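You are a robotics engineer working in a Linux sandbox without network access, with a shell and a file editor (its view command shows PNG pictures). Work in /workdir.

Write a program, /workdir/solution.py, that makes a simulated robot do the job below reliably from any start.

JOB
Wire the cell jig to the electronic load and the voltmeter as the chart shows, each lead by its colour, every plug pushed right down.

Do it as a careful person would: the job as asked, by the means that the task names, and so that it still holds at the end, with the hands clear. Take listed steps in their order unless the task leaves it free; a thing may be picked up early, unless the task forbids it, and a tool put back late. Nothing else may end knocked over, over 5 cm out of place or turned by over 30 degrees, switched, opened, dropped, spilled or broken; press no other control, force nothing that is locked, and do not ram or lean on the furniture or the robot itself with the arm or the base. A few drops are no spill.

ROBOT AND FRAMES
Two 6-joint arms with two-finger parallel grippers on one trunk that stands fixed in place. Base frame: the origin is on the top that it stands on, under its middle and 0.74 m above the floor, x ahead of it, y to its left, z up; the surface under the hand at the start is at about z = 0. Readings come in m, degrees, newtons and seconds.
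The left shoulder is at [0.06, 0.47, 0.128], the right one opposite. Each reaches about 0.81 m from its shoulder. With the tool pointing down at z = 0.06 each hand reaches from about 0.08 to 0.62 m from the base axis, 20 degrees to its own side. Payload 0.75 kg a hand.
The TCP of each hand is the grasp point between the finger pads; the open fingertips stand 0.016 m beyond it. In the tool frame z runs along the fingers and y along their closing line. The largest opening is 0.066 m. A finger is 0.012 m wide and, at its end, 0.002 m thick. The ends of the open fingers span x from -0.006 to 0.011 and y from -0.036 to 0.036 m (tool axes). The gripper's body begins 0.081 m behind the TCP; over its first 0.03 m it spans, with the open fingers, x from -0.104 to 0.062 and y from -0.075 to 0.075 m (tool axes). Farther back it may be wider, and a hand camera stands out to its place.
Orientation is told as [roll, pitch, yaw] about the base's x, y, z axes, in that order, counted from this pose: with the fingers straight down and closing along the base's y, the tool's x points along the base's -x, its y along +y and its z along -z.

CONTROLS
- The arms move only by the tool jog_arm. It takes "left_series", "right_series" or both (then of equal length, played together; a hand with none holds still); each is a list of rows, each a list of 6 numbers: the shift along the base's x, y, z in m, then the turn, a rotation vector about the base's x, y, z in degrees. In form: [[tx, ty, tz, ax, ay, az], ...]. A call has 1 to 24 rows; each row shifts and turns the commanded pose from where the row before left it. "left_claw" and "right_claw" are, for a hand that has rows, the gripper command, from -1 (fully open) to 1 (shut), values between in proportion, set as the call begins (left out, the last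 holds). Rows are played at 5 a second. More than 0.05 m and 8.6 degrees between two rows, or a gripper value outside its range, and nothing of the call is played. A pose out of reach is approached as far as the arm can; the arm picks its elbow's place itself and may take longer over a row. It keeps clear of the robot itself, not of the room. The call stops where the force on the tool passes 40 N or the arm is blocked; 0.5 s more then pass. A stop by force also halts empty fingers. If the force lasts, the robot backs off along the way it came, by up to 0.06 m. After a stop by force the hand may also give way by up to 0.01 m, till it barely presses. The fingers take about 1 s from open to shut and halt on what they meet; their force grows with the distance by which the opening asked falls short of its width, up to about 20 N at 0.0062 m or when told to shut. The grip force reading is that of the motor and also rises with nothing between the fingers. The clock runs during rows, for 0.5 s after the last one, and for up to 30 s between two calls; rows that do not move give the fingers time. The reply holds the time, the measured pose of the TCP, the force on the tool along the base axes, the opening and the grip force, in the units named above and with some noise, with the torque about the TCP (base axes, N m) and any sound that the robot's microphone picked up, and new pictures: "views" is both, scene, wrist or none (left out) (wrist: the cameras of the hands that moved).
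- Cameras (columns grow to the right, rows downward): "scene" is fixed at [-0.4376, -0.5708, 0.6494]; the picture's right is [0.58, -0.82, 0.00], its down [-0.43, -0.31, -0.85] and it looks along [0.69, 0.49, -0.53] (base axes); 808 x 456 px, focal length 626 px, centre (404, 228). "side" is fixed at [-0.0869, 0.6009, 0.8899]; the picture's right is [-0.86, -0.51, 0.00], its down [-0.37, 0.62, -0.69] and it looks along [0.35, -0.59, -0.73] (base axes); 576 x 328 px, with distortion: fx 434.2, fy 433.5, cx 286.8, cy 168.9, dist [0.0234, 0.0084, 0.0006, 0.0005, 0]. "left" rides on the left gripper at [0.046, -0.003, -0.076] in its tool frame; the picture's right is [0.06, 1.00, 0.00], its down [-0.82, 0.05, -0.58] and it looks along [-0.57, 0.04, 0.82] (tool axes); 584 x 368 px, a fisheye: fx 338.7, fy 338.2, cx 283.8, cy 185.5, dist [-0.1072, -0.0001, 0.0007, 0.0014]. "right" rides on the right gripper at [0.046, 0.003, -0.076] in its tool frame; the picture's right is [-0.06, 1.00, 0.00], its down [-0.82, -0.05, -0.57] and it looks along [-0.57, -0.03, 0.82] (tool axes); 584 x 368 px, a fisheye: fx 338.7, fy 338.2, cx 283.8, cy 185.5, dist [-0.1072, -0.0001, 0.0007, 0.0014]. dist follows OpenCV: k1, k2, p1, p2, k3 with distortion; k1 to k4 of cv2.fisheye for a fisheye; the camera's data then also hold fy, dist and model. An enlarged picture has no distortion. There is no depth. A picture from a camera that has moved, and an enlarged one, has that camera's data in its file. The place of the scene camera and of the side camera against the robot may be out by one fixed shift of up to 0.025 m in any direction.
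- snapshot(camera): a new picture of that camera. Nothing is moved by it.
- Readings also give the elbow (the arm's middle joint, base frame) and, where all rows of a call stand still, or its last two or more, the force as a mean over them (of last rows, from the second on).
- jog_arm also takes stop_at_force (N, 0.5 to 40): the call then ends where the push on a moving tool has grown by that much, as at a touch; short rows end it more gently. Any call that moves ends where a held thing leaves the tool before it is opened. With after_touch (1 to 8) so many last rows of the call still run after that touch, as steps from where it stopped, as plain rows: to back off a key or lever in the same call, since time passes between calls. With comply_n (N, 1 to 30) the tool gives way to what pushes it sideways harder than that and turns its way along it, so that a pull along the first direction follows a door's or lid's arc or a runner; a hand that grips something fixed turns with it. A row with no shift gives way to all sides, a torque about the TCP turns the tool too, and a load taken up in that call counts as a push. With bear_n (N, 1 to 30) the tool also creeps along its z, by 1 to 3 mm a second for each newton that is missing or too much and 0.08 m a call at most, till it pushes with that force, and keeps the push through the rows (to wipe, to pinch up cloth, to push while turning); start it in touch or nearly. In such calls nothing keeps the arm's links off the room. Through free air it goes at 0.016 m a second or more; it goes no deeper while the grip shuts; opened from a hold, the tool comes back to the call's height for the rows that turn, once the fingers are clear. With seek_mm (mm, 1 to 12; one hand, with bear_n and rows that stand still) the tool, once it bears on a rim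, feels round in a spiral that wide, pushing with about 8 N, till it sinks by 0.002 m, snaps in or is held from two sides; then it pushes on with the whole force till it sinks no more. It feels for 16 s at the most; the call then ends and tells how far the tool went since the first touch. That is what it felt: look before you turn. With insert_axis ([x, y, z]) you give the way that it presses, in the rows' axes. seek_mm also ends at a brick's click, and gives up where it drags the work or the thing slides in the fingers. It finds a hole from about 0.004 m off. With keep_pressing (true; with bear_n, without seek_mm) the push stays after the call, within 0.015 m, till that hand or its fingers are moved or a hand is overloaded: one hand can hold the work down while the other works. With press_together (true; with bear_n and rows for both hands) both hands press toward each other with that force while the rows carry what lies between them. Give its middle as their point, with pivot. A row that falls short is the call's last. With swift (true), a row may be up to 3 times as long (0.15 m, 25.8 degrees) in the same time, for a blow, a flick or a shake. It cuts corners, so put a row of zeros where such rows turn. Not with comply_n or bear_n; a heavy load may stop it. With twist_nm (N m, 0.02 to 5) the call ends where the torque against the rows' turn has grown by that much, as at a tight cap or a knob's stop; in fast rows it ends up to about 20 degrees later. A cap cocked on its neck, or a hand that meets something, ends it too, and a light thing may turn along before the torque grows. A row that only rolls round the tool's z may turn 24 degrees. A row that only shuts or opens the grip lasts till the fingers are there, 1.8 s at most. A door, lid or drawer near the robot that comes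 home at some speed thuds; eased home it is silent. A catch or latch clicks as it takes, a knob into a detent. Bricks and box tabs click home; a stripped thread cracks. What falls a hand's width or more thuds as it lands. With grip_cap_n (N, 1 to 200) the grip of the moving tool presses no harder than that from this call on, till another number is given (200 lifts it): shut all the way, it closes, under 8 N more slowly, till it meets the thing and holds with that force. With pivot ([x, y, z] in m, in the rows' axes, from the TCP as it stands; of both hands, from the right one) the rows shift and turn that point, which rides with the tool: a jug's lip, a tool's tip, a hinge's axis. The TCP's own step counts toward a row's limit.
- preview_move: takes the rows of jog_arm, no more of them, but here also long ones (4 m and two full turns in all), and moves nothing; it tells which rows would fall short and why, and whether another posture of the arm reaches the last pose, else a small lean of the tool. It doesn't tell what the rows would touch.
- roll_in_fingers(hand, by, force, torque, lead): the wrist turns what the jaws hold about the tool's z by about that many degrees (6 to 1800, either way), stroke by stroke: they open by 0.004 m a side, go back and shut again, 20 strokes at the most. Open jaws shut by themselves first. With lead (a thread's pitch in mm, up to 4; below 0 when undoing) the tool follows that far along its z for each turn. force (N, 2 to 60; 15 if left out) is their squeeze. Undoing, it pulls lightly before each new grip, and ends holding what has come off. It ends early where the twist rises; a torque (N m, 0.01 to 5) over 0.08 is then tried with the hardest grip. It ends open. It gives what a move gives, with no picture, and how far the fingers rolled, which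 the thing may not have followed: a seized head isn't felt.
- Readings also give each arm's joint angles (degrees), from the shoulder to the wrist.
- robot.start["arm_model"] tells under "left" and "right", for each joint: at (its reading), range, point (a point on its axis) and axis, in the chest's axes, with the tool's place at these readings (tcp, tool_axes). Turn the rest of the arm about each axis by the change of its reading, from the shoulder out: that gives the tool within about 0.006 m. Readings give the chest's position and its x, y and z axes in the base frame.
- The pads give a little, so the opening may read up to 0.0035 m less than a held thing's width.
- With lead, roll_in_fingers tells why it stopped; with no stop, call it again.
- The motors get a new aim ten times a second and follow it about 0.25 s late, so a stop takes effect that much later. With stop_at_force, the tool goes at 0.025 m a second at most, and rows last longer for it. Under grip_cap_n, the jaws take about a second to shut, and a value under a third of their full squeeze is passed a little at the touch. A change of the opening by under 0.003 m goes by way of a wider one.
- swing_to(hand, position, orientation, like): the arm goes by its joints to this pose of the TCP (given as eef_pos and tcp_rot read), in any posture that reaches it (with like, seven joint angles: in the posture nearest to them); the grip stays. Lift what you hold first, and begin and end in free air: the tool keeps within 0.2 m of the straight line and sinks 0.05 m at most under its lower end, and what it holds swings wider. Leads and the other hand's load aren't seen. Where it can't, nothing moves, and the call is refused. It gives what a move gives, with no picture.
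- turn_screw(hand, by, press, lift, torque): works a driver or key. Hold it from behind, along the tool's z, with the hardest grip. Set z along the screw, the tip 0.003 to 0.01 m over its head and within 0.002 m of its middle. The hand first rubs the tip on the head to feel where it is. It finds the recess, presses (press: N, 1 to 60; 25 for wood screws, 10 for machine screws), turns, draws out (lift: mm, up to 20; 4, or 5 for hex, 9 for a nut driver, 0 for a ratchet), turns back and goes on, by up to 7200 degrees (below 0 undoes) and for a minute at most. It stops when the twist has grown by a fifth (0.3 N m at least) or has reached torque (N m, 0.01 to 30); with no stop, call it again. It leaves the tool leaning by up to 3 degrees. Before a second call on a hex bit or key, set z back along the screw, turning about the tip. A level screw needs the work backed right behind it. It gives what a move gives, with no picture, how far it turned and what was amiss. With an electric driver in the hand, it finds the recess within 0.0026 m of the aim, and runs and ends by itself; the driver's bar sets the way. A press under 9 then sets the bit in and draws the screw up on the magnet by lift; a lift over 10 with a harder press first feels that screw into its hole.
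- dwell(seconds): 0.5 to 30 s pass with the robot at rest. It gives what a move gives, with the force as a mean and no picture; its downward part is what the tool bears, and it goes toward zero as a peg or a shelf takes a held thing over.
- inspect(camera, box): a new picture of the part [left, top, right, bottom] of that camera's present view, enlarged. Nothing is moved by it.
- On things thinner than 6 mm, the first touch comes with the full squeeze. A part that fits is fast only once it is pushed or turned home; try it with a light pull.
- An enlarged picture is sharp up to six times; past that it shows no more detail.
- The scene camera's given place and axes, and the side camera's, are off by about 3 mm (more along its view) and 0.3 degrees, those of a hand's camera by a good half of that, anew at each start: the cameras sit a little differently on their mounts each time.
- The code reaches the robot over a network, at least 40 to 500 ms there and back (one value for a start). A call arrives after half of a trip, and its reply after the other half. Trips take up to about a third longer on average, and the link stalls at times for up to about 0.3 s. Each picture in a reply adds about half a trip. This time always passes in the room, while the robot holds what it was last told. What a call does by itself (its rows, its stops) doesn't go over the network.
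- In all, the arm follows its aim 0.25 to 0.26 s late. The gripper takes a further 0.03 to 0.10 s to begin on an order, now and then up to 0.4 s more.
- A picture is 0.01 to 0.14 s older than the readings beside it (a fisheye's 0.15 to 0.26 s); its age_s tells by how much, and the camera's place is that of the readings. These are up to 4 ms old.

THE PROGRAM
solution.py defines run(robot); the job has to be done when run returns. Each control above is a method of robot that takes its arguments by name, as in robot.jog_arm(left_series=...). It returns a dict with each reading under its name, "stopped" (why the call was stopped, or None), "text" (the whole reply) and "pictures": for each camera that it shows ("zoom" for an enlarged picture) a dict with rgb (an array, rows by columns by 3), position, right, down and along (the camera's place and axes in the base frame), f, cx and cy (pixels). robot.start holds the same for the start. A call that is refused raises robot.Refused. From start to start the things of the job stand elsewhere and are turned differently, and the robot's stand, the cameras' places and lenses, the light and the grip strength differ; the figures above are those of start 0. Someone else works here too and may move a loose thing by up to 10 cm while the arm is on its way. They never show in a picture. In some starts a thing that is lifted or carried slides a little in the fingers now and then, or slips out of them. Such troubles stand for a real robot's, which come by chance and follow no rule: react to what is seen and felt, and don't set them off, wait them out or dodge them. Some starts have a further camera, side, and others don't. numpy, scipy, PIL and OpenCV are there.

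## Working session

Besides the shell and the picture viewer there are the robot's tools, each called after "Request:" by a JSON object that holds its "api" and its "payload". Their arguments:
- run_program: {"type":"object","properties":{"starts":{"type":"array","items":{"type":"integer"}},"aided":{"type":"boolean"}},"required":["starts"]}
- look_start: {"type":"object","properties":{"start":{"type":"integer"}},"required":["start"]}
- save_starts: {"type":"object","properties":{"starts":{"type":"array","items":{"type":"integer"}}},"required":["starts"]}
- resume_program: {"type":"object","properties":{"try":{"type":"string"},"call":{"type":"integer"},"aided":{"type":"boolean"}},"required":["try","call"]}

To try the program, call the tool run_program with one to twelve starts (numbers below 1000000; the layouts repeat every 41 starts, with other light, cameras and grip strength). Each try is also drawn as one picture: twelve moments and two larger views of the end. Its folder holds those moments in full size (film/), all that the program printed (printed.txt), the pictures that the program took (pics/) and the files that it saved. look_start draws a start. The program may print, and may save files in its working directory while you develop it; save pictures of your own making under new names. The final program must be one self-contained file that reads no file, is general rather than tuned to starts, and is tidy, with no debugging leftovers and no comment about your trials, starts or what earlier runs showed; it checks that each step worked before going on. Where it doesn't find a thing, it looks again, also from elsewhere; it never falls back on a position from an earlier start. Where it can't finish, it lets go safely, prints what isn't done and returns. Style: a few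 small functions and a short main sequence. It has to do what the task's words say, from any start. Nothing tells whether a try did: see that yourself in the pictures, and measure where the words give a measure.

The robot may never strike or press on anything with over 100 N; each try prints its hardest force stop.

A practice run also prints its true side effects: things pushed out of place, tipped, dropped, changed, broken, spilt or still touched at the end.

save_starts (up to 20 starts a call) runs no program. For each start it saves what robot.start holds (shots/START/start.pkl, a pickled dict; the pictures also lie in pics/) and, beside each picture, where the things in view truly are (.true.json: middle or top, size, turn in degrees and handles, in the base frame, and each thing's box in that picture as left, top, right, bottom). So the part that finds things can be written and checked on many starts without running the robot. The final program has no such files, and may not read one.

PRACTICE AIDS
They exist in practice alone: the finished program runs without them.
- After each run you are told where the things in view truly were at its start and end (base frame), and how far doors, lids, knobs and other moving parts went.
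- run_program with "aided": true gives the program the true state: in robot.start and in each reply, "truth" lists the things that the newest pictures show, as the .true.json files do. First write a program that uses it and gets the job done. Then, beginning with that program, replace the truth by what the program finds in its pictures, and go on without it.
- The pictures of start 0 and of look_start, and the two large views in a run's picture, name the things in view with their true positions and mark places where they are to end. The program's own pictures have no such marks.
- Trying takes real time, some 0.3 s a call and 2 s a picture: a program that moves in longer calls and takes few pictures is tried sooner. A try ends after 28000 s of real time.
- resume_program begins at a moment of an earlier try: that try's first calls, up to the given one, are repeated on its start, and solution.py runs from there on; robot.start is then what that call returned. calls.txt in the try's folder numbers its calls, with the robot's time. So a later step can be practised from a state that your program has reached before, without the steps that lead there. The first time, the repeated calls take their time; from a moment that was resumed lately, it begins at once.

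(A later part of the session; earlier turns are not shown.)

```bash
cd /workdir && cat src/c_sight.py src/d_bench.py
```

```text
# ---------------------------------------------------------------- sight

# Plug frame: origin in the middle of the body, x toward the pin, z up when it lies on the bench.
BODY, ROUNDING = np.array([0.030, 0.0139, 0.0139]), 0.0024
TIP, TIP_RADIUS, PIN_RADIUS = 0.032, 0.0016, 0.002
BOOT_END, BOOT_RADII = 0.0253, (0.0045, 0.003)
GRAZING = 0.3  # a face seen at a smaller sine than this mirrors its surroundings
RING_RADIUS = 0.0096


class View:
    """A picture without distortion, and the pose of the camera that took it."""

    def __init__(self, picture):
        self.rgb = picture["rgb"].astype(np.float32)
        self.f, self.centre = picture["f"], np.array([picture["cx"], picture["cy"]]) - 0.5
        axes = Rotation.from_matrix(np.transpose([picture[k] for k in ("right", "down", "along")]))
        self.eye = Pose(np.array(picture["position"]), axes.as_matrix())

    def pixel(self, points):
        local = self.eye.to_local(points)
        return local[..., :2] / np.maximum(local[..., 2:], 1e-3) * self.f + self.centre

    def holds(self, pixels):
        return np.all((pixels > 2) & (pixels < np.array(self.rgb.shape[1::-1]) - 3), axis=-1)

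    def onto(self, point, height):
        """Where the line of sight through the point meets that height."""
        ray = point - self.eye.p
        return self.eye.p + ray * (height - self.eye.p[2]) / ray[2]

    def sample(self, pixels):
        columns, rows = np.moveaxis(pixels.astype(np.float32), -1, 0)
        return cv2.remap(self.rgb, columns, rows, cv2.INTER_CUBIC, borderMode=cv2.BORDER_REPLICATE).clip(0)


def tone(rgb, colour):
    """Grows with the likeness to a lead's colour; its differences hardly depend on the light."""
    r, g, b = np.moveaxis(np.log(rgb + 8), -1, 0)
    if colour == "red":
        return r - g - 0.5 * np.maximum(g - b, 0)
    if colour == "yellow":
        return g - b - 2 * np.maximum(r - g - 0.2, 0)
    if colour == "blue":
        return b - (r + g) / 2
    return 0.6 * np.min([r, g, b], axis=0) - 1.6 * np.max([r, g, b], axis=0)


def circle(radius, count):
    angles = np.linspace(0, 2 * np.pi, count, endpoint=False)
    return radius * np.c_[np.cos(angles), np.sin(angles), np.zeros(count)]


class RingShape:
    """The coloured ring round a socket."""
    name = "ring"
    inside, outside = circle(0.007, 12), circle(0.0135, 12)
    headings, rolls, slack, gloom, hidden = [0], [0], (20, 20, 20, 4, 4, 1), 0, 3

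    @staticmethod
    def outline(eye):
        """Points of the outline as seen from the eye, their outward normals, and which are bare metal."""
        points = circle(RING_RADIUS, 90)
        return points, unit(np.cross(np.cross(UP, points), eye - points)), np.zeros(90, bool)


class PlugShape:
    """A banana plug: pin, rounded body and tapered boot."""
    name = "plug"
    inside = np.array([(x, y, 0) for x in (-11, -4, 4, 11) for y in (-4, 4)] + [(x, 0, 0) for x in (-18, -20, -22, -24)]) / 1000
    outside = np.array([(x, s * y, 0) for x, y in ((-25, 9), (-11, 12), (0, 12), (11, 12), (20, 3), (23, 2)) for s in (-1, 1)]) / 1000
    headings, rolls, slack, gloom, hidden = range(0, 360, 10), [0, 30, -30], (20, 20, 20, 5, 5, 30), 0, 0

    @staticmethod
    def body_outline(eye):
        corners = np.array(list(itertools.product((-1, 1), repeat=3))) * (BODY / 2 - ROUNDING)
        facing = eye * (np.abs(eye) - BODY / 2 > GRAZING * np.linalg.norm(eye))
        seen = (corners - facing) @ swing(UP, -facing)
        starts = corners[cv2.convexHull((seen[:, :2] / seen[:, 2:]).astype(np.float32), returnPoints=False)[:, 0]]
        ends = np.roll(starts, -1, axis=0)
        normals = unit(np.cross(starts - eye, ends - eye))
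        normals *= np.sign(normals @ eye)[:, None]
        for a, b, normal, following in zip(starts, ends, normals, np.roll(normals, -1, axis=0)):
            for t in middles(np.linalg.norm(np.cross(b - a, unit(eye))) ** 0.5 * 110):
                yield a + t * (b - a) + ROUNDING * normal, normal
            for t in middles(3 * np.linalg.norm(following - normal)):
                between = unit(normal + t * (following - normal))
                yield b + ROUNDING * between, between

    @classmethod
    def outline(cls, eye):
        axis, near = np.array([1.0, 0, 0]), unit(eye * [0, 1, 1])
        side = np.cross(axis, near)
        marks = [(point, normal, False) for point, normal in cls.body_outline(eye)
                 if abs(point @ side) > 1.1 * (PIN_RADIUS if normal[0] > 0 else BOOT_RADII[0])]
        for out in (-side, side):
            a, b = out * BOOT_RADII[0] - axis * BODY[0] / 2, out * BOOT_RADII[1] - axis * BOOT_END
            normal = unit(np.cross(a - eye, b - eye))
            marks += [(a + t * (b - a), normal * np.sign(normal @ out), False) for t in np.linspace(0.3, 0.85, 5)]
            for angle in (0.9, 1.0, 1.1):
                rim = BOOT_RADII[1] * (np.sin(angle) * out + np.cos(angle) * np.sign(eye[0] + BOOT_END) * near)
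                marks.append((rim - axis * BOOT_END, unit(np.cross(side, eye - rim + axis * BOOT_END)), False))
            marks += [(axis * x + out * PIN_RADIUS, out, True) for x in np.linspace(0.021, 0.029, 5)]
        ball = axis * (TIP - TIP_RADIUS)
        for angle in np.linspace(-0.8, 0.8, 9):
            normal = np.cos(angle) * unit(np.cross(side, ball - eye)) + np.sin(angle) * side
            marks.append((ball + TIP_RADIUS * normal, normal, True))
        return map(np.array, zip(*marks))


class HeldShape(PlugShape):
    """A plug in the hand: an edge against something dark is likely a finger's."""
    gloom = 0.4


def middles(count):
    """The middles of so many equal parts of 0..1."""
    return (np.arange(int(count)) + 0.5) / max(int(count), 1)


def match(view, shape, colour, plane, span):
    """Poses in a plane, up to `span` from its origin, where the picture has the shape's colour pattern."""
    cell = 0.0015
    steps = np.arange(-span - 0.03, span + 0.03, cell)
    grid = plane.to_base(np.stack(np.meshgrid(steps, steps, [0], indexing="ij"), axis=-1)[:, :, 0])
    pixels = view.pixel(grid)
    tones = cv2.GaussianBlur(tone(view.sample(pixels), colour), (0, 0), 0.6)
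    usable = view.holds(pixels) & (np.linalg.norm(grid - plane.p, axis=-1) < span)
    relief = cv2.morphologyEx(tones, cv2.MORPH_TOPHAT, np.ones((17, 17), np.uint8))
    cells = np.argwhere(usable & (cv2.blur(relief, (9, 9)) > 0.1))
    scores = np.zeros(tones.shape + (len(shape.headings),))
    for k, angle in enumerate(shape.headings):
        inside, outside = (ndimage.map_coordinates(tones, (cells[:, None] + (points @ about("z", angle).T)[:, :2] / cell).T, order=1)
                           for points in (shape.inside, shape.outside))
        contrast = np.sort(inside, axis=0)[shape.hidden:][:4].mean(axis=0) - np.sort(outside, axis=0)[-4:].mean(axis=0)
        scores[cells[:, 0], cells[:, 1], k] = contrast
    best = scores.max(axis=2)
    peaks = np.argwhere((best > 0.12) & (best == ndimage.maximum_filter(best, 17)))
    return [(Pose(grid[i, j], plane.R @ about("z", shape.headings[scores[i, j].argmax()])), best[i, j]) for i, j in peaks]


def edge_offsets(view, points, normals, metal, colour, reach, gloom):
    """How far outside each outline point the picture has edges (three each, 1 m for none); and pixels per metre."""
    pixels, across = view.pixel(points), (normals @ view.eye.R)[:, :2]
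    scale = view.f / (view.eye.to_local(points)[:, 2] * np.linalg.norm(across, axis=1))
    across = unit(across)[:, None]
    half = int(2 * np.clip(reach * np.median(scale), 2.5, 60))
    steps = np.arange(-half - 6, half + 7) / 2
    line = pixels[:, None] + steps[:, None] * across
    profile = np.mean([view.sample(line + k * across[..., ::-1] * [-1, 1]) for k in (-1, 0, 1)], axis=0)
    tones, steps = tone(profile, colour), steps[6:-6]
    drop = np.where(metal[:, None], 0.4, tones[:, :-12] - tones[:, 12:]).clip(0, 0.4)
    slope = np.linalg.norm(ndimage.gaussian_filter1d(profile, 2, axis=1, order=1), axis=2)
    before, here, after = slope[:, 5:-7], slope[:, 6:-6], slope[:, 7:-5]
    edge = (here >= before) & (here > after) & (drop > 0.15) & (here > 0.6 + 1.4 * metal[:, None])
    score = edge * here * drop / (profile.mean(axis=2)[:, 6:-6] + 20) * view.holds(pixels)[:, None]
    i, j = np.arange(len(points))[:, None], np.argsort(-score, axis=1)[:, :3]
    offsets = steps[j] + 0.25 * (before - after)[i, j] / np.minimum((before - 2 * here + after)[i, j], -1e-6)
    score, behind = score[i, j], profile[i, j + 12].max(axis=2)
    found = (score > 0.25 * score[:, :1]) & (behind > gloom * (np.percentile(behind[:, 0], 80) + 30))
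    return np.where(found, offsets / scale[:, None], 1), np.median(scale)


def fit(view, shape, colour, guess, slack):
    """Lay the shape's outline on the picture's edges; gives its pose and the share of it that agrees.

    `slack` is how far it may shift along its axes (mm) and turn about them (degrees).
    Each round lets many trial steps settle on their nearest edges and takes the best.
    """
    pose, spread = guess, np.r_[np.divide(slack[:3], 1000), np.radians(slack[3:])]
    prior, trials = np.diag(spread ** -2), np.random.default_rng(0).normal(size=(40, 6))
    for reach in np.minimum([5, 3, 1.5, 0.7, 0.3], max(slack[:2])) / 1000:
        points, normals, metal = shape.outline(pose.to_local(view.eye.p))
        offsets, scale = edge_offsets(view, pose.to_base(points), normals @ pose.R.T, metal, colour, reach, shape.gloom)
        noise, slopes = max(reach / 6, 0.5 / scale, 0.00008), np.c_[normals, np.cross(points, normals)]
        back = np.r_[pose.to_local(guess.p), np.radians(turn_between(pose.R, guess.R)) @ pose.R]
        steps = trials @ np.linalg.inv(np.linalg.cholesky(slopes.T @ slopes / len(points) / (reach / 4) ** 2 + prior))
        for width in noise * np.array([3, 2, 1.5, 1.5, 1.5]):
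            moved = steps @ slopes.T
            gaps = offsets - moved[..., None]
            gaps = np.take_along_axis(gaps, np.abs(gaps).argmin(axis=2, keepdims=True), axis=2)
            weighted = (slopes * (width / 2 / (width ** 2 + gaps ** 2)) ** 2).swapaxes(1, 2)
            steps = np.linalg.solve(weighted @ slopes + prior, weighted @ (moved[..., None] + gaps) + prior @ back[:, None])[..., 0]
        agreement = np.mean(1 / (1 + (gaps / noise) ** 2), axis=(1, 2))
        best = np.argmax(agreement - 0.01 * np.sum(((steps - back) / spread) ** 2, axis=1))
        pose = pose @ Pose(steps[best, :3], Rotation.from_rotvec(steps[best, 3:]).as_matrix())
    return pose, agreement[best]


def best_fit(view, shape, colour, guesses, slack):
    """The best fit from any of the guesses, each also tried in the shape's other attitudes."""
    best = (None, 0)
    for roll, guess in itertools.product(shape.rolls, guesses):
        if best[1] < 0.75:
            best = max(best, fit(view, shape, colour, Pose(guess.p, guess.R @ about("x", roll)), slack), key=lambda item: item[1])
    return best


def sightings(view, shape, colour, plane, span, least):
    """The poses of all things of that shape and colour near a plane, the clearest first."""
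    found = []
    for guess, contrast in match(view, shape, colour, plane, span):
        if contrast > 0.25:
            pose, agreement = best_fit(view, shape, colour, [guess], shape.slack)
            if agreement > least:
                found.append((contrast * agreement ** 2, pose))
                note_fit(view, shape, pose, contrast, agreement)  #dev
    return [pose for _, pose in sorted(found, key=lambda item: -item[0])]


def track(view, shape, colour, last, span, slack=None, least=0.4):
    """The present pose of a thing that was at `last`, give or take `span`."""
    matches = sorted(match(view, shape, colour, last, span), key=lambda item: -item[1]) if span else []
    beside = [last.shifted(view.eye.R @ step) for step in circle(0.007, 8 if span else 0)]
    pose, agreement = best_fit(view, shape, colour, [last] + [guess for guess, _ in matches[:4]] + beside, slack or shape.slack)
    if pose is not None: note_fit(view, shape, pose, 0, agreement); pose.q = agreement  #dev
    note("    track", shape.name, colour, "%.2f" % agreement, *([mm(pose.p), angles(pose), "moved", mm(pose.p - last.p)] if pose else []), level=2)  #dev
    if agreement < least:
        raise Setback(f"lost sight of the {colour} {shape.name}")
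    return pose


def trace_cable(view, colour, plug):
    """Poses along the cable that leaves a plug, as far as it shows; their x points toward the plug."""
    bends = np.arange(-39, 40, 3)
    strips = np.array([[(-x, y, 0) for x in np.linspace(0.003, 0.03, 10)] for y in (-0.001, 0.001, -0.006, 0.006)])
    strips = np.array([strips.reshape(-1, 3) @ about("z", bend).T for bend in bends])
    course = [plug @ level([-BOOT_END, 0, 0])]
    while len(course) < 45:
        tones = tone(view.sample(view.pixel(course[-1].to_base(strips))), colour).reshape(len(bends), 4, -1)
        contrast = (tones[:, :2].mean(axis=1) - tones[:, 2:].max(axis=1)).clip(0)
        best = np.argmax(np.sqrt(contrast).mean(axis=1) * np.cos(np.radians(bends)))
        if np.median(contrast[best]) < 0.12 or not view.holds(view.pixel(course[-1].p)):
            break
        course.append(course[-1] @ level([0, 0, 0], bends[best]) @ level([-0.008, 0, 0]))
    return course[1:]


def is_crossed(view, colour, cable):
    """Whether something lies across a traced cable: its colour fails somewhere along the way."""
    band = np.array([[(x, y, 0) for y in np.linspace(-0.009, 0.009, 19)] for x in (0.006, 0.004, 0.002, 0)])
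    tones = tone(view.sample(view.pixel(np.concatenate([pose.to_base(band) for pose in cable]))), colour)
    amounts = (tones[:, 4:-4] - np.median(tones[:, [0, -1]])).clip(0).sum(axis=1)
    is_crossed.ratio = amounts[:-12].min(initial=99) / np.median(amounts)  #dev
    return np.any(amounts[:-12] < 0.35 * np.median(amounts))

# ---------------------------------------------------------------- the bench

# The chart joins the two sockets that are ringed in the same colour.
COLOURS = ("black", "blue", "red", "yellow")
# Name, height, width, distance between the sockets, and their colours from left to right.
BOXES = (("load", 0.046, 0.15, 0.05, ("red", "black")),
         ("jig", 0.034, 0.19, 0.044, ("red", "yellow", "blue", "black")),
         ("voltmeter", 0.04, 0.12, 0.05, ("blue", "yellow")))
BOX_DEPTH, FRONT_TO_SOCKETS = 0.128, 0.024
LYING = BODY[2] / 2
WIDE, NEAR, HELD = (100, 0, 468, 368), (150, 0, 420, 270), (160, 0, 400, 240)  # parts of a hand camera's view


@dataclass(eq=False)
class Box:
    """Its pose is that of the middle of its row of sockets."""
    name: str
    height: float
    width: float
    spacing: float
    colours: tuple
    pose: Pose = None

    @property
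    def block(self):
        foot = self.pose @ level([BOX_DEPTH / 2 - FRONT_TO_SOCKETS, 0, -self.height])
        return Block(foot, [BOX_DEPTH / 2, self.width / 2, self.height])


@dataclass(eq=False)
class Socket:
    box: Box
    colour: str
    plugged: bool = False
    home: bool = False

    @property
    def offset(self):
        index = self.box.colours.index(self.colour)
        return np.array([0, ((len(self.box.colours) - 1) / 2 - index) * self.box.spacing, 0])

    @property
    def place(self):
        return self.box.pose.to_base(self.offset)

    def __str__(self):
        return f"the {self.colour} socket of the {self.box.name}"


class Bench:
    """The arms, and what is known of the things they work on."""

    def __init__(self, robot):
        self.robot = robot
        self.arms = [Arm(robot, "left"), Arm(robot, "right")]
        self.boxes = [Box(*entry) for entry in BOXES]
        self.sockets = [Socket(box, colour) for box in self.boxes for colour in box.colours]
        self.loose = {colour: [] for colour in COLOURS}
        self.doubts = Counter()  # how often each choice has failed since the last success

    def free(self, colour):
        return [socket for socket in self.sockets if socket.colour == colour and not socket.plugged]

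    def anchors(self, colour):
        return [socket.place for socket in self.sockets if socket.colour == colour and socket.plugged]

    def obstacles(self):
        """The robot's trunk and shoulders, the boxes, the chart and the plugs that stand in sockets."""
        blocks = [Block(level([0, 0, 0]), [0, 0, 0.13], 0.05), Block(Pose(0.125 * UP, about("y", -18)), [0, 0, 0.5], 0.03)]
        for arm in self.arms:
            blocks += [arm.foot, Block(arm.foot.pose, [0, 0, 0.18], 0.07)]
        blocks += [box.block for box in self.boxes]
        blocks += [Block(self.boxes[1].pose @ level([0.24, 0, 0]), [0.1, 1, 0.24])]
        return blocks + [Block(level(socket.place), [0, 0, 0.056], 0.009) for socket in self.sockets if socket.plugged]


def above(arm, pose, height=0.0):
    """The pose raised by that height. Where the arm cannot lean back so far up there, it leans less."""
    options = [Pose(pose.p + height * UP, pose.R @ about("y", -less)) for less in range(0, 41, 4)]
    return next((option for option in options if arm.margins(option).min() > 3),
                max(options, key=lambda option: arm.margins(option).min()))


def lookout(arm, x, y):
    """A pose from which the hand camera has a wide view of the bench round that place."""
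    place = [np.clip(x + 0.03, 0.1, 0.3), arm.side * np.clip(arm.side * y, 0.08, 0.33), 0.34]
    return above(arm, Pose(np.array(place), tool_axes(0, 106)))


def rise(arm, height=0.17):
    if arm.aim.p[2] < height - 0.01:
        arm.move(above(arm, arm.aim, height - arm.aim.p[2]))


def park(arm):
    """Rise clear of the leads and go to the arm's own side."""
    home = lookout(arm, 0.17, arm.side)
    if np.linalg.norm(arm.aim.p - home.p) > 0.02:
        rise(arm)
        arm.move(home)


def bring(bench, arm, *goals, opening=None):
    """Send one arm somewhere, with the other one out of its way."""
    for other in bench.arms:
        if other is not arm:
            park(other)
    arm.move(*goals, opening=opening)


def overviews(bench, likely):
    """Pictures of the bench from above, from all over. Places on the list `likely`, which may grow, come first."""
    others = [(x, y) for x in (0.17, 0.27, 0.07) for y in (0.16, -0.16, -0.04, 0.04, 0.3, -0.3)]
    while others:
        x, y = (likely or others).pop(0)[:2]
        arm = bench.arms[int(y < 0)]
        rise(arm)
        bring(bench, arm, lookout(arm, x, y), opening=FULL_OPENING)
        arm.unwind()
        yield arm.look(WIDE)


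def locate_boxes(bench, view, boxes):
    """Place the boxes by the pattern of their free rings, or a known box by one ring; gives those placed."""
    plane = level([0.35, view.eye.p[1], 0.04])
    rings = {colour: [ring.p for ring in sightings(view, RingShape, colour, plane, 0.22, least=0.8)
                      if abs(ring.p[2] - plane.p[2]) < 0.05] for colour in COLOURS}
    placed = []
    for box in boxes:
        seen = [(socket, view.onto(place, box.height)) for socket in bench.sockets
                if socket.box is box and not socket.plugged for place in rings[socket.colour]]
        pairs = [((left.offset - right.offset)[1], heading(a - b) - 90, left, a)
                 for (left, a), (right, b) in itertools.combinations(seen, 2) if left is not right
                 and abs(np.linalg.norm(a - b) / (left.offset - right.offset)[1] - 1) < 0.15 and abs(heading(a - b) - 90) < 35]
        if pairs:
            _, turn, socket, place = max(pairs, key=lambda pair: pair[0])
            box.pose = level(place, turn) @ level(-socket.offset)
            placed.append(box)
            note("box", box.name, mm(box.pose.p), "%.0f" % turn, len(pairs))  #dev
        elif box.pose and (shifts := [place - socket.place for socket, place in seen
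                                      if np.linalg.norm(place - socket.place) < 0.13]):
            box.pose = box.pose.shifted(min(shifts, key=np.linalg.norm))
            placed.append(box)
            note("box", box.name, mm(box.pose.p), "by one ring")  #dev
    return placed


def find_boxes(bench, boxes):
    """Find the boxes from above, then measure each from nearby."""
    missing = list(boxes)
    for view in overviews(bench, [box.pose.p - [0.1, 0, 0] for box in boxes if box.pose]):
        placed = locate_boxes(bench, view, missing)
        missing = [box for box in missing if box not in placed]
        if not missing:
            break
    else:
        raise Setback(f"the {missing[0].name} is nowhere to be seen")
    for box in reversed(boxes):
        arm = bench.arms[int(box.pose.p[1] < 0)]
        bring(bench, arm, above(arm, Pose(box.pose.p - [0.05, 0, 0], tool_axes(0, 95)), 0.15))
        locate_boxes(bench, arm.look(WIDE), [box])


def drift(bench, view, place):
    """How far off the boxes appear in this picture, going by a free ring near the place."""
    for socket in sorted(bench.sockets, key=lambda socket: np.linalg.norm(socket.place - place)):
        if not socket.plugged and np.linalg.norm(socket.place - place) < 0.12:
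            with suppress(Setback):
                return track(view, RingShape, socket.colour, level(socket.place), 0.05, least=0.7).p - socket.place
    return np.zeros(3)


def loose_plugs(bench, view, colour):
    """The plugs of one colour that show in an overview and are not in a socket."""
    plugs = []
    for plug in sightings(view, PlugShape, colour, level([0.22, view.eye.p[1], LYING]), 0.3, least=0.45):
        seated = any(np.linalg.norm(view.onto(plug.p, socket.place[2] + 0.015) - socket.place) < 0.035
                     for socket in bench.sockets if socket.plugged)
        if not seated and has_cable(view, colour, plug):
            support = max(box.height * (box.block.distance(view.onto(plug.p, box.height)) < 0.001) for box in bench.boxes)
            plugs.append(level(view.onto(plug.p, support + LYING), heading(plug.R[:, 0])))
    return plugs


def find_plugs(bench, colour):
    """Look for the loose plugs of one lead, and note the others that come into view."""
    seen, likely = {each: [] for each in COLOURS}, [plug.p for plug in bench.loose[colour]]
    for view in overviews(bench, likely):
        before = len(seen[colour])
        for each in filter(bench.free, COLOURS):
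            seen[each] += [plug for plug in loose_plugs(bench, view, each)
                           if all(np.linalg.norm(plug.p - other.p) > 0.07 for other in seen[each])]
        if len(seen[colour]) >= len(bench.free(colour)):
            break
        if len(seen[colour]) > before and not likely:
            likely.append(seen[colour][0].to_base([-0.42, 0, 0]))
    for each, plugs in seen.items():
        unseen = [old for old in bench.loose[each] if all(np.linalg.norm(old.p - new.p) > 0.12 for new in plugs)]
        bench.loose[each] = (plugs + (unseen if each != colour else []))[:len(bench.free(each))]
    note("plugs", colour, *[mm(p.p) + " %.0f" % heading(p.R[:, 0]) for p in seen[colour]])  #dev
    return sorted(bench.loose[colour], key=lambda plug: -plug.p[1])
```

```bash
cd /workdir && cat src/e_plan.py src/f_work.py
```

```text
# ---------------------------------------------------------------- planning

FINGERTIP = 0.016
# Balls (x, y, z, radius in the tool frame) that cover the nearly shut fingers, and the rest of the hand.
FINGER_BALLS = [(0, side * y, z, radius) for side in (-1, 1) for y, z, radius in
                ((0.016, 0.01, 0.005), (0.021, -0.015, 0.009), (0.026, -0.04, 0.013), (0.03, -0.065, 0.017))]
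HAND_BALLS = ([(0, y, -0.096, 0.02) for y in np.linspace(-0.057, 0.057, 5)]
              + [(0.046, 0, -0.088, 0.018), (-0.05, 0, -0.11, 0.025), (-0.082, 0, -0.112, 0.03),
                 (0, 0, -0.14, 0.04), (0, 0, -0.2, 0.04)])
BALLS = np.array(FINGER_BALLS + HAND_BALLS)
DETOUR = 4  # the cost of laying a plug down to grip it anew
TOWING_LENGTH = 0.35


class Style(NamedTuple):
    """A way to grip a lying plug: the angles of the hand, and whether it takes the cable instead of the body."""
    pitch: int = 126
    yaw: int = 0
    roll: int = 0
    by_cable: bool = False

    @property
    def makeshift(self):
        """Such a grip cannot stand the plug up, only bring it to a better place."""
        return self.pitch < 110

    @property
    def cost(self):
        lean = {126: 0, 121: 0.3, 116: 0.9, 100: DETOUR + 0.5, 85: DETOUR + 0.8}[self.pitch]
        return lean + (((self.yaw + 90) % 180 - 90) / 20) ** 2 + (self.roll / 14) ** 2 + 3 * self.by_cable

    def pose(self, height=0.0):
        """The pose of the TCP in the frame of the plug, with so far left to go down."""
        slant = about("z", self.yaw) @ about("x", self.roll)
        axes = slant @ tool_axes(180, self.pitch)
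        fingertips = [-0.045, 0, -0.005] if self.by_cable else [0, 0, -0.002]
        return Pose(fingertips + height * slant[:, 2] - FINGERTIP * axes[:, 2], axes)


STYLES = sorted((style for style in itertools.starmap(Style, itertools.product(
    (126, 121, 116, 100, 85), [*range(-24, 25, 8), *range(156, 205, 8)], range(-21, 22, 7), (False, True)))
    if style.makeshift or style.yaw < 90 and not style.by_cable), key=lambda style: style.cost)


def upright(ring, azimuth, height, back=0.0):
    """A plug that stands with its tip so high over a ring, for a hand that points toward the azimuth."""
    axes = swing(UP, ring.R[:, 2]) @ about("z", azimuth + 180) @ about("y", 90)
    return Pose(ring.p + axes @ [-TIP - height, 0, back], axes)


def strain(obstacles, arm, pose):
    """The cost of a pose: it grows near joint limits and near obstacles."""
    margins = arm.margins(pose)
    if margins.min() < 0:
        return np.inf
    centres = pose.to_base(BALLS[:, :3])
    centres = np.r_[centres, np.linspace(centres[-1], arm.elbow_at(arm.angles(pose)), 6)[1:]]
    radii = np.r_[BALLS[:, 3], [0.035] * 5]
    if np.any(arm.foot.distance(centres) < radii):
        return np.inf
    gaps = [(centres[:, 2] - radii)[len(FINGER_BALLS):].min()] + [min(block.distance(centres) - radii) for block in obstacles]
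    return 3 * np.sum((1 - margins / JOINT_COMFORT).clip(0) ** 2) + np.sum(((0.018 - np.array(gaps)).clip(0) / 0.01) ** 2)


def best_grip(bench, arm, plug):
    """The cheapest grip on a lying plug, as (cost, style)."""
    obstacles, best = bench.obstacles(), (np.inf, None)
    for style in itertools.takewhile(lambda style: style.cost < best[0], STYLES):
        cost = style.cost + bench.doubts[arm, style] + 1.5 * bench.doubts[arm, style.makeshift, style.by_cable]
        if cost < best[0]:
            pose, over = plug @ style.pose(), plug @ style.pose(0.045)
            if arm.margins(over).min() > 0 and abs(arm.angles(over) - arm.angles(pose)).max() < 60:
                best = min(best, (cost + strain(obstacles, arm, pose), style), key=lambda option: option[0])
    return best


def best_approach(bench, arm, socket, grip):
    """The cheapest way for the hand to point at a socket, as (cost, azimuth)."""
    def cost(azimuth):
        poses = [upright(level(socket.place), azimuth, *stage) @ grip for stage in ((-0.017, 0), (0.04, 0.08))]
        room = min(np.linalg.norm((pose.p - HAND * pose.R[:, 2] - arm.shoulder)[:2]) for pose in poses)
        stretch = sum(np.linalg.norm(poses[1].p - place) for place in bench.anchors(socket.colour))
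        return (sum(strain(obstacles, arm, pose) for pose in poses) + (max(0, 0.19 - room) / 0.04) ** 2
                + (max(0, stretch - 0.32) / 0.03) ** 2 + (azimuth / 70) ** 2 + bench.doubts[arm, socket, round(azimuth / 30)])
    obstacles = bench.obstacles()
    return min((cost(azimuth), azimuth) for azimuth in range(-110, 111, 5))


def best_arm(bench, plug, socket):
    """The arm that takes the plug to the socket most easily, as (cost, arm)."""
    options = []
    for arm in bench.arms:
        cost, style = best_grip(bench, arm, plug)
        if style and not style.makeshift:
            cost += min(best_approach(bench, arm, socket, Style(style.pitch).pose())[0], DETOUR)
        options.append((cost, arm))
    return min(options, key=lambda option: option[0])


def towed(plug, socket):
    """Where a plug will lie once the other end of its lead has been carried to the socket."""
    away = (plug.p - socket.place) * [1, 1, 0]
    slack = TOWING_LENGTH - np.linalg.norm(away)
    return plug if slack > 0 else level(plug.p + slack * unit(away), heading(away))


def next_job(bench, colour):
    """Which end of the lead to do now, as (arm, plug, socket)."""
    plugs, sockets = find_plugs(bench, colour), bench.free(colour)
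    if not plugs:
        raise Setback(f"no loose {colour} plug is to be seen")
    if len(plugs) < len(sockets):
        sockets = [sockets[int(plugs[0].R[1, 0] < 0)]]
    ends, options = list(zip(plugs, sockets)), []
    for (plug, socket), (other_plug, other_socket) in zip(ends, reversed(ends)):
        cost, arm = best_arm(bench, plug, socket)
        first = cost  #dev
        if other_socket is not socket:
            cost += 0.7 * min(best_arm(bench, towed(other_plug, socket), other_socket)[0], 10)
            cost += ((np.linalg.norm(other_plug.p - socket.place) - 0.3) / 0.1) ** 2
        options.append((cost, arm, plug, socket))
        note("  option", socket, arm.name, "%.1f %.1f" % (first, cost))  #dev
    return min(options, key=lambda option: option[0])[1:]


def best_spot(bench, arm, socket, grip):
    """A pose on the bench where the held plug can be laid down, and taken up well for its socket."""
    obstacles, here, colour = bench.obstacles(), arm.pose.p, socket.colour
    anchor = (bench.anchors(colour) + [plug.p for plug in bench.loose[colour]] + [here * [1, -1, 1]])[0]
    others = [plug.p for plugs in bench.loose.values() for plug in plugs]
    onward = {each: min(best_approach(bench, each, socket, Style().pose())[0], 20) for each in bench.arms}
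    best = (np.inf, level([*here[:2], LYING], heading((arm.pose @ grip.inverse()).R[:, 1]) - 90))
    for x, y, turn in itertools.product(np.arange(0.1, 0.34, 0.03), np.arange(-0.33, 0.34, 0.03), range(-60, 61, 20)):
        spot = level([x, y, LYING], heading([x, y] - anchor[:2]) + turn)
        cost = ((turn / 40) ** 2 + 4 * np.linalg.norm(spot.p - here) + ((np.linalg.norm(spot.p - anchor) - 0.29) / 0.06) ** 4
                + sum(3 for other in others if np.linalg.norm(spot.p - other) < 0.06))
        if cost < best[0]:
            cost += strain(obstacles, arm, spot @ grip)
            cost += min(strain(obstacles, each, spot @ Style().pose()) + onward[each] for each in bench.arms)
            best = min(best, (cost, spot), key=lambda option: option[0])
    note("  spot cost %.1f" % best[0])  #dev
    return best[1]


# ---------------------------------------------------------------- handling

GRIP_OPENING = 0.028
TOUCH = 8.5  # N: an upward force that is more than the joints' friction
HARDEST_PUSH = 33  # N
STIFFNESS = 2000  # N/m with which the tool follows its aim
CAMERA = np.array([0.046, 0, -0.076])  # in the tool frame
PIN_LENGTH = TIP - BODY[0] / 2


def holding(arm):
    return 0.0105 < arm.width < 0.0145


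def sight_lying(arm, view, colour, plug, span):
    """Measure a plug on the bench. Its roll is left out: the fingers will square it."""
    plug = track(view, PlugShape, colour, plug, span)
    note("   lying q%.2f" % plug.q, mm(plug.p), angles(plug), "fingertip at", mm(plug.to_local(arm.pose.to_base([0, 0, FINGERTIP]))), "F", arm.force, true_plug(colour, plug.p))  #dev
    return Pose(plug.p, about("z", heading(plug.R[:, 0])) @ about("y", -np.degrees(np.arcsin(plug.R[2, 0]))))


def sight_held(arm, view, colour, grip, settled=False):
    """Measure the plug in the fingers; gives the pose of the TCP in the plug's frame.

    Clutter behind the pin spoils the measure, so a settled grip is kept unless the plug has plainly slid.
    """
    if not holding(arm):
        raise Setback(f"the {colour} plug is not in the fingers")
    last = arm.pose @ grip.inverse()
    plug, agreement = fit(view, HeldShape, colour, last, (0.7, 1, 0.03, 0.1, 0.1, 1) if settled else (0.7, 2, 3, 0.1, 5, 2))
    slid, better = max((fit(view, HeldShape, colour, Pose(last.p, last.R @ about("y", pitch)), (5, 2, 3, 0.1, 8, 2))
                        for pitch in (0, -8, 8)), key=lambda item: item[1])
    if better > agreement + (0.12 if settled else 0.03):
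        plug, agreement = slid, better
    note_fit(view, HeldShape, plug, 0, agreement)  #dev
    if agreement < 0.12:
        raise Setback(f"the {colour} plug sits badly in the fingers")
    grip = plug.inverse() @ arm.pose
    grip.q = agreement  #dev
    return grip


def choose_grip(bench, arm, plug):
    cost, style = best_grip(bench, arm, plug)
    note(" pick", arm.name, "cost %.1f" % cost, style and tuple(style), mm(plug.p))  #dev
    if cost > 40:
        raise Setback("there is no room to grip the plug")
    return style


def hover(bench, arm, colour, plug):
    """Bring the hand over a lying plug; gives the plug as seen from there, and the way to grip it."""
    bring(bench, arm, above(arm, plug @ choose_grip(bench, arm, plug).pose(0.04), 0.065), opening=FULL_OPENING)
    view = arm.look(WIDE)
    seen = sight_lying(arm, view, colour, plug, 0.06)
    place = np.r_[(seen.p - drift(bench, view, seen.p))[:2], np.clip(plug.p[2], seen.p[2] - 0.012, seen.p[2] + 0.012)]
    style = choose_grip(bench, arm, Pose(place, seen.R))
    if abs(arm.angles(seen @ style.pose()) - arm.joints).max() > 60:
        arm.move(above(arm, seen @ style.pose(0.04), 0.05))
        seen = sight_lying(arm, arm.look(WIDE), colour, seen, 0.03)
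    return seen, style


def close_in(arm, colour, plug, style):
    """Lower the fingers round a lying plug, measuring it at each stage. Gives by how much they miss their place."""
    arm.steer(above(arm, plug @ style.pose(0.055)), opening=0.04)
    plug = sight_lying(arm, arm.look(NEAR), colour, plug, 0.02)
    arm.grip(GRIP_OPENING)
    touches = 0
    for height, step in ((0.018, 0.012), (0, 0.008), (0, 0.008), (0, 0.008), (0, 0.008)):
        arm.steer(plug @ style.pose(height), step)
        if arm.force[2] > TOUCH:
            note("  touched", arm.force)  #dev
            touches += 1
            arm.steer(arm.pose.shifted((0.002 + (arm.force[2] - 4) / STIFFNESS) * UP))
        plug = sight_lying(arm, arm.look(NEAR), colour, plug, 0.02)
        miss = plug.to_local(arm.pose.to_base(FINGERTIP * UP)) - style.pose().to_base(FINGERTIP * UP)
        if np.all(np.abs(miss) < [0.003, 0.005, 0.002 + 0.0015 * touches]) or touches and miss[2] > height + 0.012:
            break
    if np.any(np.abs(miss) > [0.006, 0.008, 0.007]):
        raise Setback(f"the fingers did not get round the {colour} plug")
    return miss


def pick_up(bench, arm, colour, plug, style):
    """Grip a lying plug and lift it; gives the pose of the TCP in the plug's frame."""
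    miss = close_in(arm, colour, plug, style)
    arm.grip(0)
    note("  closed w %.1f miss" % (arm.width * 1000), mm(miss))  #dev
    if not (arm.width > 0.001 if style.by_cable else holding(arm)):
        raise Setback(f"no clean grip on the {colour} plug")
    bench.loose[colour] = [other for other in bench.loose[colour] if np.linalg.norm(other.p - plug.p) > 0.08]
    clear = arm.aim.shifted(plug.R @ (style.pose(0.04).p - style.pose().p))
    arm.move(clear, above(arm, clear, 0.05), step=0.02)
    grip = Style(style.pitch, by_cable=style.by_cable).pose().shifted(miss * [1, 0, 1])
    return grip if style.by_cable else sight_held(arm, arm.look(HELD), colour, grip)


def show_grip(grip): return "q%.2f tip" % getattr(grip, "q", 0) + mm(grip.to_base(FINGERTIP * UP)) + " " + angles(Pose(0, grip.R @ tool_axes(180, 126).T))  #dev
def lay_down(bench, arm, socket, grip):
    """Lay the held plug on a free part of the bench."""
    spot = best_spot(bench, arm, socket, grip)
    note(" lay down at", mm(spot.p), angles(spot))  #dev
    rise(arm, 0.11)
    arm.move(above(arm, spot @ grip, 0.08), above(arm, spot @ grip, 0.025))
    arm.steer((spot @ grip).shifted(0.003 * UP), step=0.008)
    bench.loose[socket.colour].append(spot)


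class Insertion:
    """Steers a held plug into a socket by the hand camera."""

    def __init__(self, bench, arm, socket, grip, azimuth):
        self.bench, self.arm, self.socket, self.grip, self.azimuth = bench, arm, socket, grip, azimuth
        self.ring, self.snapped = level(socket.place), False

    @property
    def tip(self):
        """The place of the pin's tip in the frame of the ring."""
        return self.ring.to_local((self.arm.pose @ self.grip.inverse()).to_base([TIP, 0, 0]))

    @property
    def entered(self):
        return self.snapped or self.tip[2] < -0.0035 and np.hypot(*self.tip[:2]) < 0.008

    def goal(self, height, back=0.0):
        return upright(self.ring, self.azimuth, height, back) @ self.grip

    def glide(self, height, short=0.0):
        """The pose at that height in which the camera sees the tip so far short of the hole."""
        down, _, back = unit([TIP, 0, 0] - self.grip.to_base(CAMERA))
        return self.goal(height, short - height * back / max(down, 0.28))

    def measure(self, span=0.0, box=HELD, settled=True):
        """Look at plug and ring. Once settled, their attitudes are taken as known."""
        view = self.arm.look(box)
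        self.grip = sight_held(self.arm, view, self.socket.colour, self.grip, settled)
        self.ring = track(view, RingShape, self.socket.colour, self.ring, span,
                          slack=(8, 8, 8, 0.3, 0.3, 1) if settled else None, least=0.3 if settled else 0.5)
        plug = self.arm.pose @ self.grip.inverse(); A = upright(self.ring, self.azimuth, 0).R @ about("y", -90) @ about("z", 180)  #dev
        note("   ins q%.2f" % self.ring.q, "tip", mm(self.ring.R @ self.tip @ A), "tilt", np.degrees(plug.R[:, 0] @ A)[:2], "held", show_grip(self.grip), "F", self.arm.force, true_plug(self.socket.colour, plug.p))  #dev

    def find_ring(self):
        """Carry the plug to where the ring comes into view; where it does not, tip the camera farther down."""
        for nod in (0, 20, 35):
            if holding(self.arm):
                tipped = upright(self.ring, self.azimuth, 0.08, 0.06) @ Pose(np.zeros(3), about("y", -nod)) @ self.grip
                bring(self.bench, self.arm, tipped if nod else self.glide(0.045, short=-0.025))
                with suppress(Setback):
                    return self.measure(0.1 if nod else 0.06, WIDE, settled=False)
        raise Setback(f"could not line the plug up with {self.socket}")

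    def line_up(self):
        """Bring the tip to just over the hole."""
        self.arm.steer(self.glide(0.012, short=0.016))
        self.measure(0.03, settled=False)
        for height in (0.008, 0.004, 0.003, 0.003):
            self.arm.steer(self.goal(height), step=0.012)
            self.measure(0.015)
            if np.hypot(*self.tip[:2]) < 0.002 and self.tip[2] < 0.006:
                return

    def enter(self):
        """Lower the pin. Where it lands beside the hole, slide it there under a light push, or feel for it."""
        self.arm.steer(self.goal(-0.004), step=0.004)
        for _ in range(8):
            self.measure()
            if self.entered:
                return
            sink = 0.005 if self.tip[2] < -0.0012 else np.clip((TOUCH - self.arm.force[2]) / STIFFNESS, -0.003, 0.003)
            self.arm.steer(self.goal(min(self.tip[2], 0.001) - sink), step=0.002)
        self.arm.seek(-self.ring.R[:, 2], force=10)
        self.measure()

    def push(self):
        """Push until the plug has snapped in and will go no farther, then take the push off."""
        arm, start, down = self.arm, self.arm.pose, -self.ring.R[:, 2]
        for _ in range(16):
            spare = HARDEST_PUSH - np.linalg.norm(arm.force)
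            if spare < 2 or self.snapped and arm.force[2] > 20:
                break
            arm.steer(start.shifted(((arm.pose.p - start.p) @ down + min(0.004, spare / STIFFNESS)) * down), step=0.0025)
            self.snapped |= "snap" in arm.heard
        note("  pushed", arm.force, self.snapped)  #dev
        arm.move(arm.pose.shifted(-0.002 * down), step=0.008)

    def is_home(self):
        """Seen from so low, the ring may not show; the snap then has to do."""
        try:
            self.measure()
        except Setback:
            return self.snapped
        return self.tip[2] + PIN_LENGTH < (0.0025 if self.snapped else 0.0005)

    def regrip(self):
        """Let the standing plug right itself, and take it again by the upper half of its body."""
        plug = self.arm.pose @ self.grip.inverse()
        self.arm.grip(GRIP_OPENING)
        for _ in range(3):
            self.arm.steer(plug @ self.grip.shifted([-0.003, 0, -0.002] - self.grip.to_base(FINGERTIP * UP)), step=0.004)
        self.arm.grip(0)
        self.grip = plug.inverse() @ self.arm.pose

    def seat(self):
        """Set the pin into the hole and push the plug right down."""
        for _ in range(5):
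            if not self.entered:
                self.find_ring()
            with suppress(Setback):
              try:  #dev
                if self.entered:
                    note("  retry: regrip")  #dev
                    self.regrip()
                else:
                    self.line_up()
                    self.enter()
                if self.entered:
                    self.push()
                    if self.is_home():
                        return
              except Setback as setback: note("  retry:", setback)  #dev
            if not self.entered:
                self.arm.move(self.arm.aim.shifted(0.025 * UP))
        raise Setback(f"the plug did not go home in {self.socket}")

    def leave(self):
        self.arm.grip(GRIP_OPENING)
        self.arm.steer(self.goal(0.005, 0.025))
        self.arm.move(self.goal(0.06, 0.07), step=0.025)


def plug_in(bench, colour):
    """Take one end of a lead to its socket, or at least to where it can be gripped for that."""
    if doubtful := [socket.box for socket in bench.free(colour) if bench.doubts.pop(socket, 0)]:
        find_boxes(bench, doubtful)
    arm, plug, socket = next_job(bench, colour)
    grip = insertion = None
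    try:
        plug, style = hover(bench, arm, colour, plug)
        bench.doubts.update([(arm, style), (arm, style.makeshift, style.by_cable)])
        grip = pick_up(bench, arm, colour, plug, style)
        note("  held", show_grip(grip))  #dev
        cost, azimuth = best_approach(bench, arm, socket, grip)
        easiest = min(best_approach(bench, each, socket, Style().pose())[0] for each in bench.arms)
        note(" insert", socket, "cost %.1f az %d easiest %.1f" % (cost, azimuth, easiest))  #dev
        bench.doubts[arm, style.makeshift, style.by_cable] -= 1
        if not style.makeshift and cost < easiest + DETOUR:
            bench.doubts.update([socket, (arm, socket, round(azimuth / 30))])
            insertion = Insertion(bench, arm, socket, grip, azimuth)
            insertion.seat()
            socket.home = True
            bench.doubts.clear()
            note("DONE", socket)  #dev
    finally:
        if insertion and insertion.entered:
            socket.plugged = True
            insertion.leave()
        else:
            with suppress(Setback):
                if grip and arm.width > 0.001:
                    lay_down(bench, arm, socket, grip)
            arm.grip(GRIP_OPENING)
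        rise(arm)


def working_order(bench):
    """The arm that reaches farthest across the jig goes before the neighbouring plug is in its way."""
    return ["black", "blue"] + (["yellow", "red"] if bench.boxes[1].pose.p[1] < 0 else ["red", "yellow"])


def attempt(bench, step, *arguments):
    """Run a step and tell whether it worked."""
    try:
        step(*arguments)
        return True
    except (Setback, bench.robot.Refused) as setback:
        note("SETBACK", setback); return False  #dev
        print(f"Setback: {setback}.")
        return False


def run(robot):
    bench = Bench(robot)
    for arm in sorted(bench.arms, key=lambda arm: -abs(arm.pose.p[1])):
        attempt(bench, park, arm)
    if any(attempt(bench, find_boxes, bench, bench.boxes) for _ in range(3)):
        for colour in working_order(bench) * 3:
            for _ in range(6):
                if _STATE["setbacks"] >= 8: break  #dev
                if bench.free(colour):
                    attempt(bench, plug_in, bench, colour)
    for arm in bench.arms:
        attempt(bench, park, arm)
    for socket in bench.sockets:
        if not socket.home:
            print(f"Not done: {socket} has no plug pushed right down.")
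```

```bash
cd /workdir && cat src/z_dev.py build.py dev/ed.py dev/brief.sh dev/part.sh dev/show.py; ls; ls dev
```

```text
import json as _json, time as _time
np.set_printoptions(precision=1, suppress=True, linewidth=250)
_LOG = {}
_STATE = dict(setbacks=0, calls=0, t=0.0, truth=[])
def _file(name):
    if name not in _LOG: _LOG[name] = open(name, "w")
    return _LOG[name]
def note(*a, level=1):
    s = " ".join(str(x) for x in a); _STATE["setbacks"] += s.startswith("SETBACK")
    print("%4d %6.1f %s" % (_STATE["calls"], _STATE["t"], s), file=_file("log2.txt"), flush=True)
    if level == 1: print("%4d %6.1f %s" % (_STATE["calls"], _STATE["t"], s), file=_file("log.txt"), flush=True)
def mm(v): return "[" + " ".join("%.1f" % (1000 * x) for x in np.ravel(v)) + "]"
def angles(pose): return "ypr[%.0f %.1f %.1f]" % tuple(Rotation.from_matrix(pose.R).as_euler("ZYX", degrees=True))
def note_move(arm, r, n):
    odd = r["stopped"] or r.get("heard") or abs(arm.angles(arm.pose) - arm.joints).max() > 20 or "short" in r["text"]
    note("    mv", arm.name[0], n, mm(arm.pose.p), "trail", mm(arm.pose.p - arm.aim.p), "F", arm.force, "w %.1f" % (1000 * arm.width), "q", arm.joints.round().astype(int), *(["!!", r["stopped"], r.get("heard"), [l for l in r["text"].split("\n") if "short" in l]] if odd else []), level=1 if odd else 2)
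    print(_json.dumps(dict(n=_STATE["calls"], arm=arm.name, aim=arm.angles(arm.aim).tolist(), q=arm.angles(arm.pose).tolist(), F=arm.force.tolist(), M=r[arm.name + "_moment"])), file=_file("moves.jsonl"), flush=True)
def note_look(arm): pass
def note_fit(view, shape, pose, contrast, agreement):
    print(_json.dumps(dict(n=_STATE["calls"], eye=view.eye.p.tolist(), shape=shape.__name__, p=pose.p.tolist(), R=pose.R.tolist(), c=float(contrast), q=float(agreement))), file=_file("fits.jsonl"), flush=True)
def true_plug(colour, near):
    T = [t for t in _STATE["truth"] if t["name"] == colour + " banana plug"]
    if not T: return ""
    t = min(T, key=lambda t: np.linalg.norm(np.subtract(t["centre"], near)))
    return "TRUE %s tilt %s" % (t["centre"], t.get("tilt"))
class _Spy:
    def __init__(s, robot): s._r = robot; s.start = robot.start; s.Refused = robot.Refused
    def __getattr__(s, name):
        def call(**k):
            r = getattr(s._r, name)(**k); _STATE["calls"] += 1; _STATE["t"] = r.get("t", _STATE["t"])
            if r.get("truth"): _STATE["truth"] = r["truth"]
            return r
        return call
_run = run
def run(robot):
    t0 = _time.time()
    try: _run(_Spy(robot))
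    finally: note("END wall %.0f cpu %.0f" % (_time.time() - t0, _time.process_time()))
import glob,sys
final=len(sys.argv)>1 and sys.argv[1]=='final'
s=''.join(open(f).read() for f in sorted(glob.glob('/workdir/src/[a-y]_*.py')))
if final: s=''.join(l for l in s.splitlines(True) if not l.rstrip().endswith('#dev'))
else:
    for x in sys.argv[1:]: s+='\n\n'+open(x).read()
    s+='\n\n'+open('/workdir/src/z_dev.py').read()
open('/workdir/solution.py','w').write(s); compile(s,'solution.py','exec'); print(s.count('\n'),'lines')
def edit(name,*pairs):
    import glob
    p=glob.glob(f'/workdir/src/{name}_*.py')[0]; s=open(p).read()
    for pr in pairs:
        if len(pr)==2:
            assert s.count(pr[0])==1,(s.count(pr[0]),pr[0]); s=s.replace(*pr)
        else:
            assert s.count(pr[0])==1,(s.count(pr[0]),pr[0]); a=s.index(pr[0]); b=s.index(pr[1],a+1) if pr[1] else len(s); s=s[:a]+pr[2]+s[b:]
    open(p,'w').write(s)
for d in /workdir/runs/$1_start*; do echo "== $(basename $d)"; grep -E "${2:-SETBACK|END|!! stop|short|DONE|retry|seek|lay down|touched}" $d/log.txt | sed 's/  */ /g; s/^ //; s/ (the readings.*//; s/the \([a-z]*\) socket of the/\1/; s/stopped in row . ([a-z]* hand): //; s/; the commanded pose is now the measured one//; s/it sank and bears again, or is held from two sides/sank/; s/the [a-z]* tool went since the first touch: //' | cut -d' ' -f1,3- | cut -c1-${3:-200}; done
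awk -v a=$2 -v b=$3 '$1>=a && $1<=b' /workdir/runs/$1/log${4:-}.txt | sed 's/  */ /g; s/\[ /[/g; s/^ //' | cut -d' ' -f1,3- | cut -c1-${5:-190}
import sys
from S import *
from mont import mont
scale=0.6; cols=4; ims=[]; ns=[]
for a in sys.argv[1:]:
    if 'start' in a: run=a; F=fits(run); P=pics(run)
    elif a[0]=='s': scale=float(a[1:])
    elif a[0]=='c': cols=int(a[1:])
    else:
        lo,hi=(a.split('-')*2)[:2]
        for n in sorted(k for k in P if int(lo)<=k<=int(hi)):
            v=load(P[n]); im=v.rgb[...,::-1].astype(np.uint8).copy()
            for f in F:
                if f['n']==n: draw(im,v,globals()[f['shape']],Pose(np.array(f['p']),np.array(f['R'])))
            ims.append(im); ns.append(n)
mont(ims,min(cols,len(ims)),'/workdir/dev/v/a.png',ns,scale)
build.py
dev
pics
runs
shots
solution.py
src
start0
S.py
bank
bank.py
base0.py
bench.py
brief.sh
c_old.py
cal1.py
cam.py
ed.py
fit0.py
fit1.py
lib1.py
lying.py
mont.py
over.pkl
part.sh
show.py
src_016
stats.py
t1.py
t10.py
t11.py
t12.py
t13.py
t14.py
t15.py
t16.py
t17.py
t2.py
t3.py
t4.py
t5.py
t6.py
t7.py
t8.py
t9.py
truth.py
v
vis0.py
worst.py
x1.py
x2.py
x3.py
zoom.py
```

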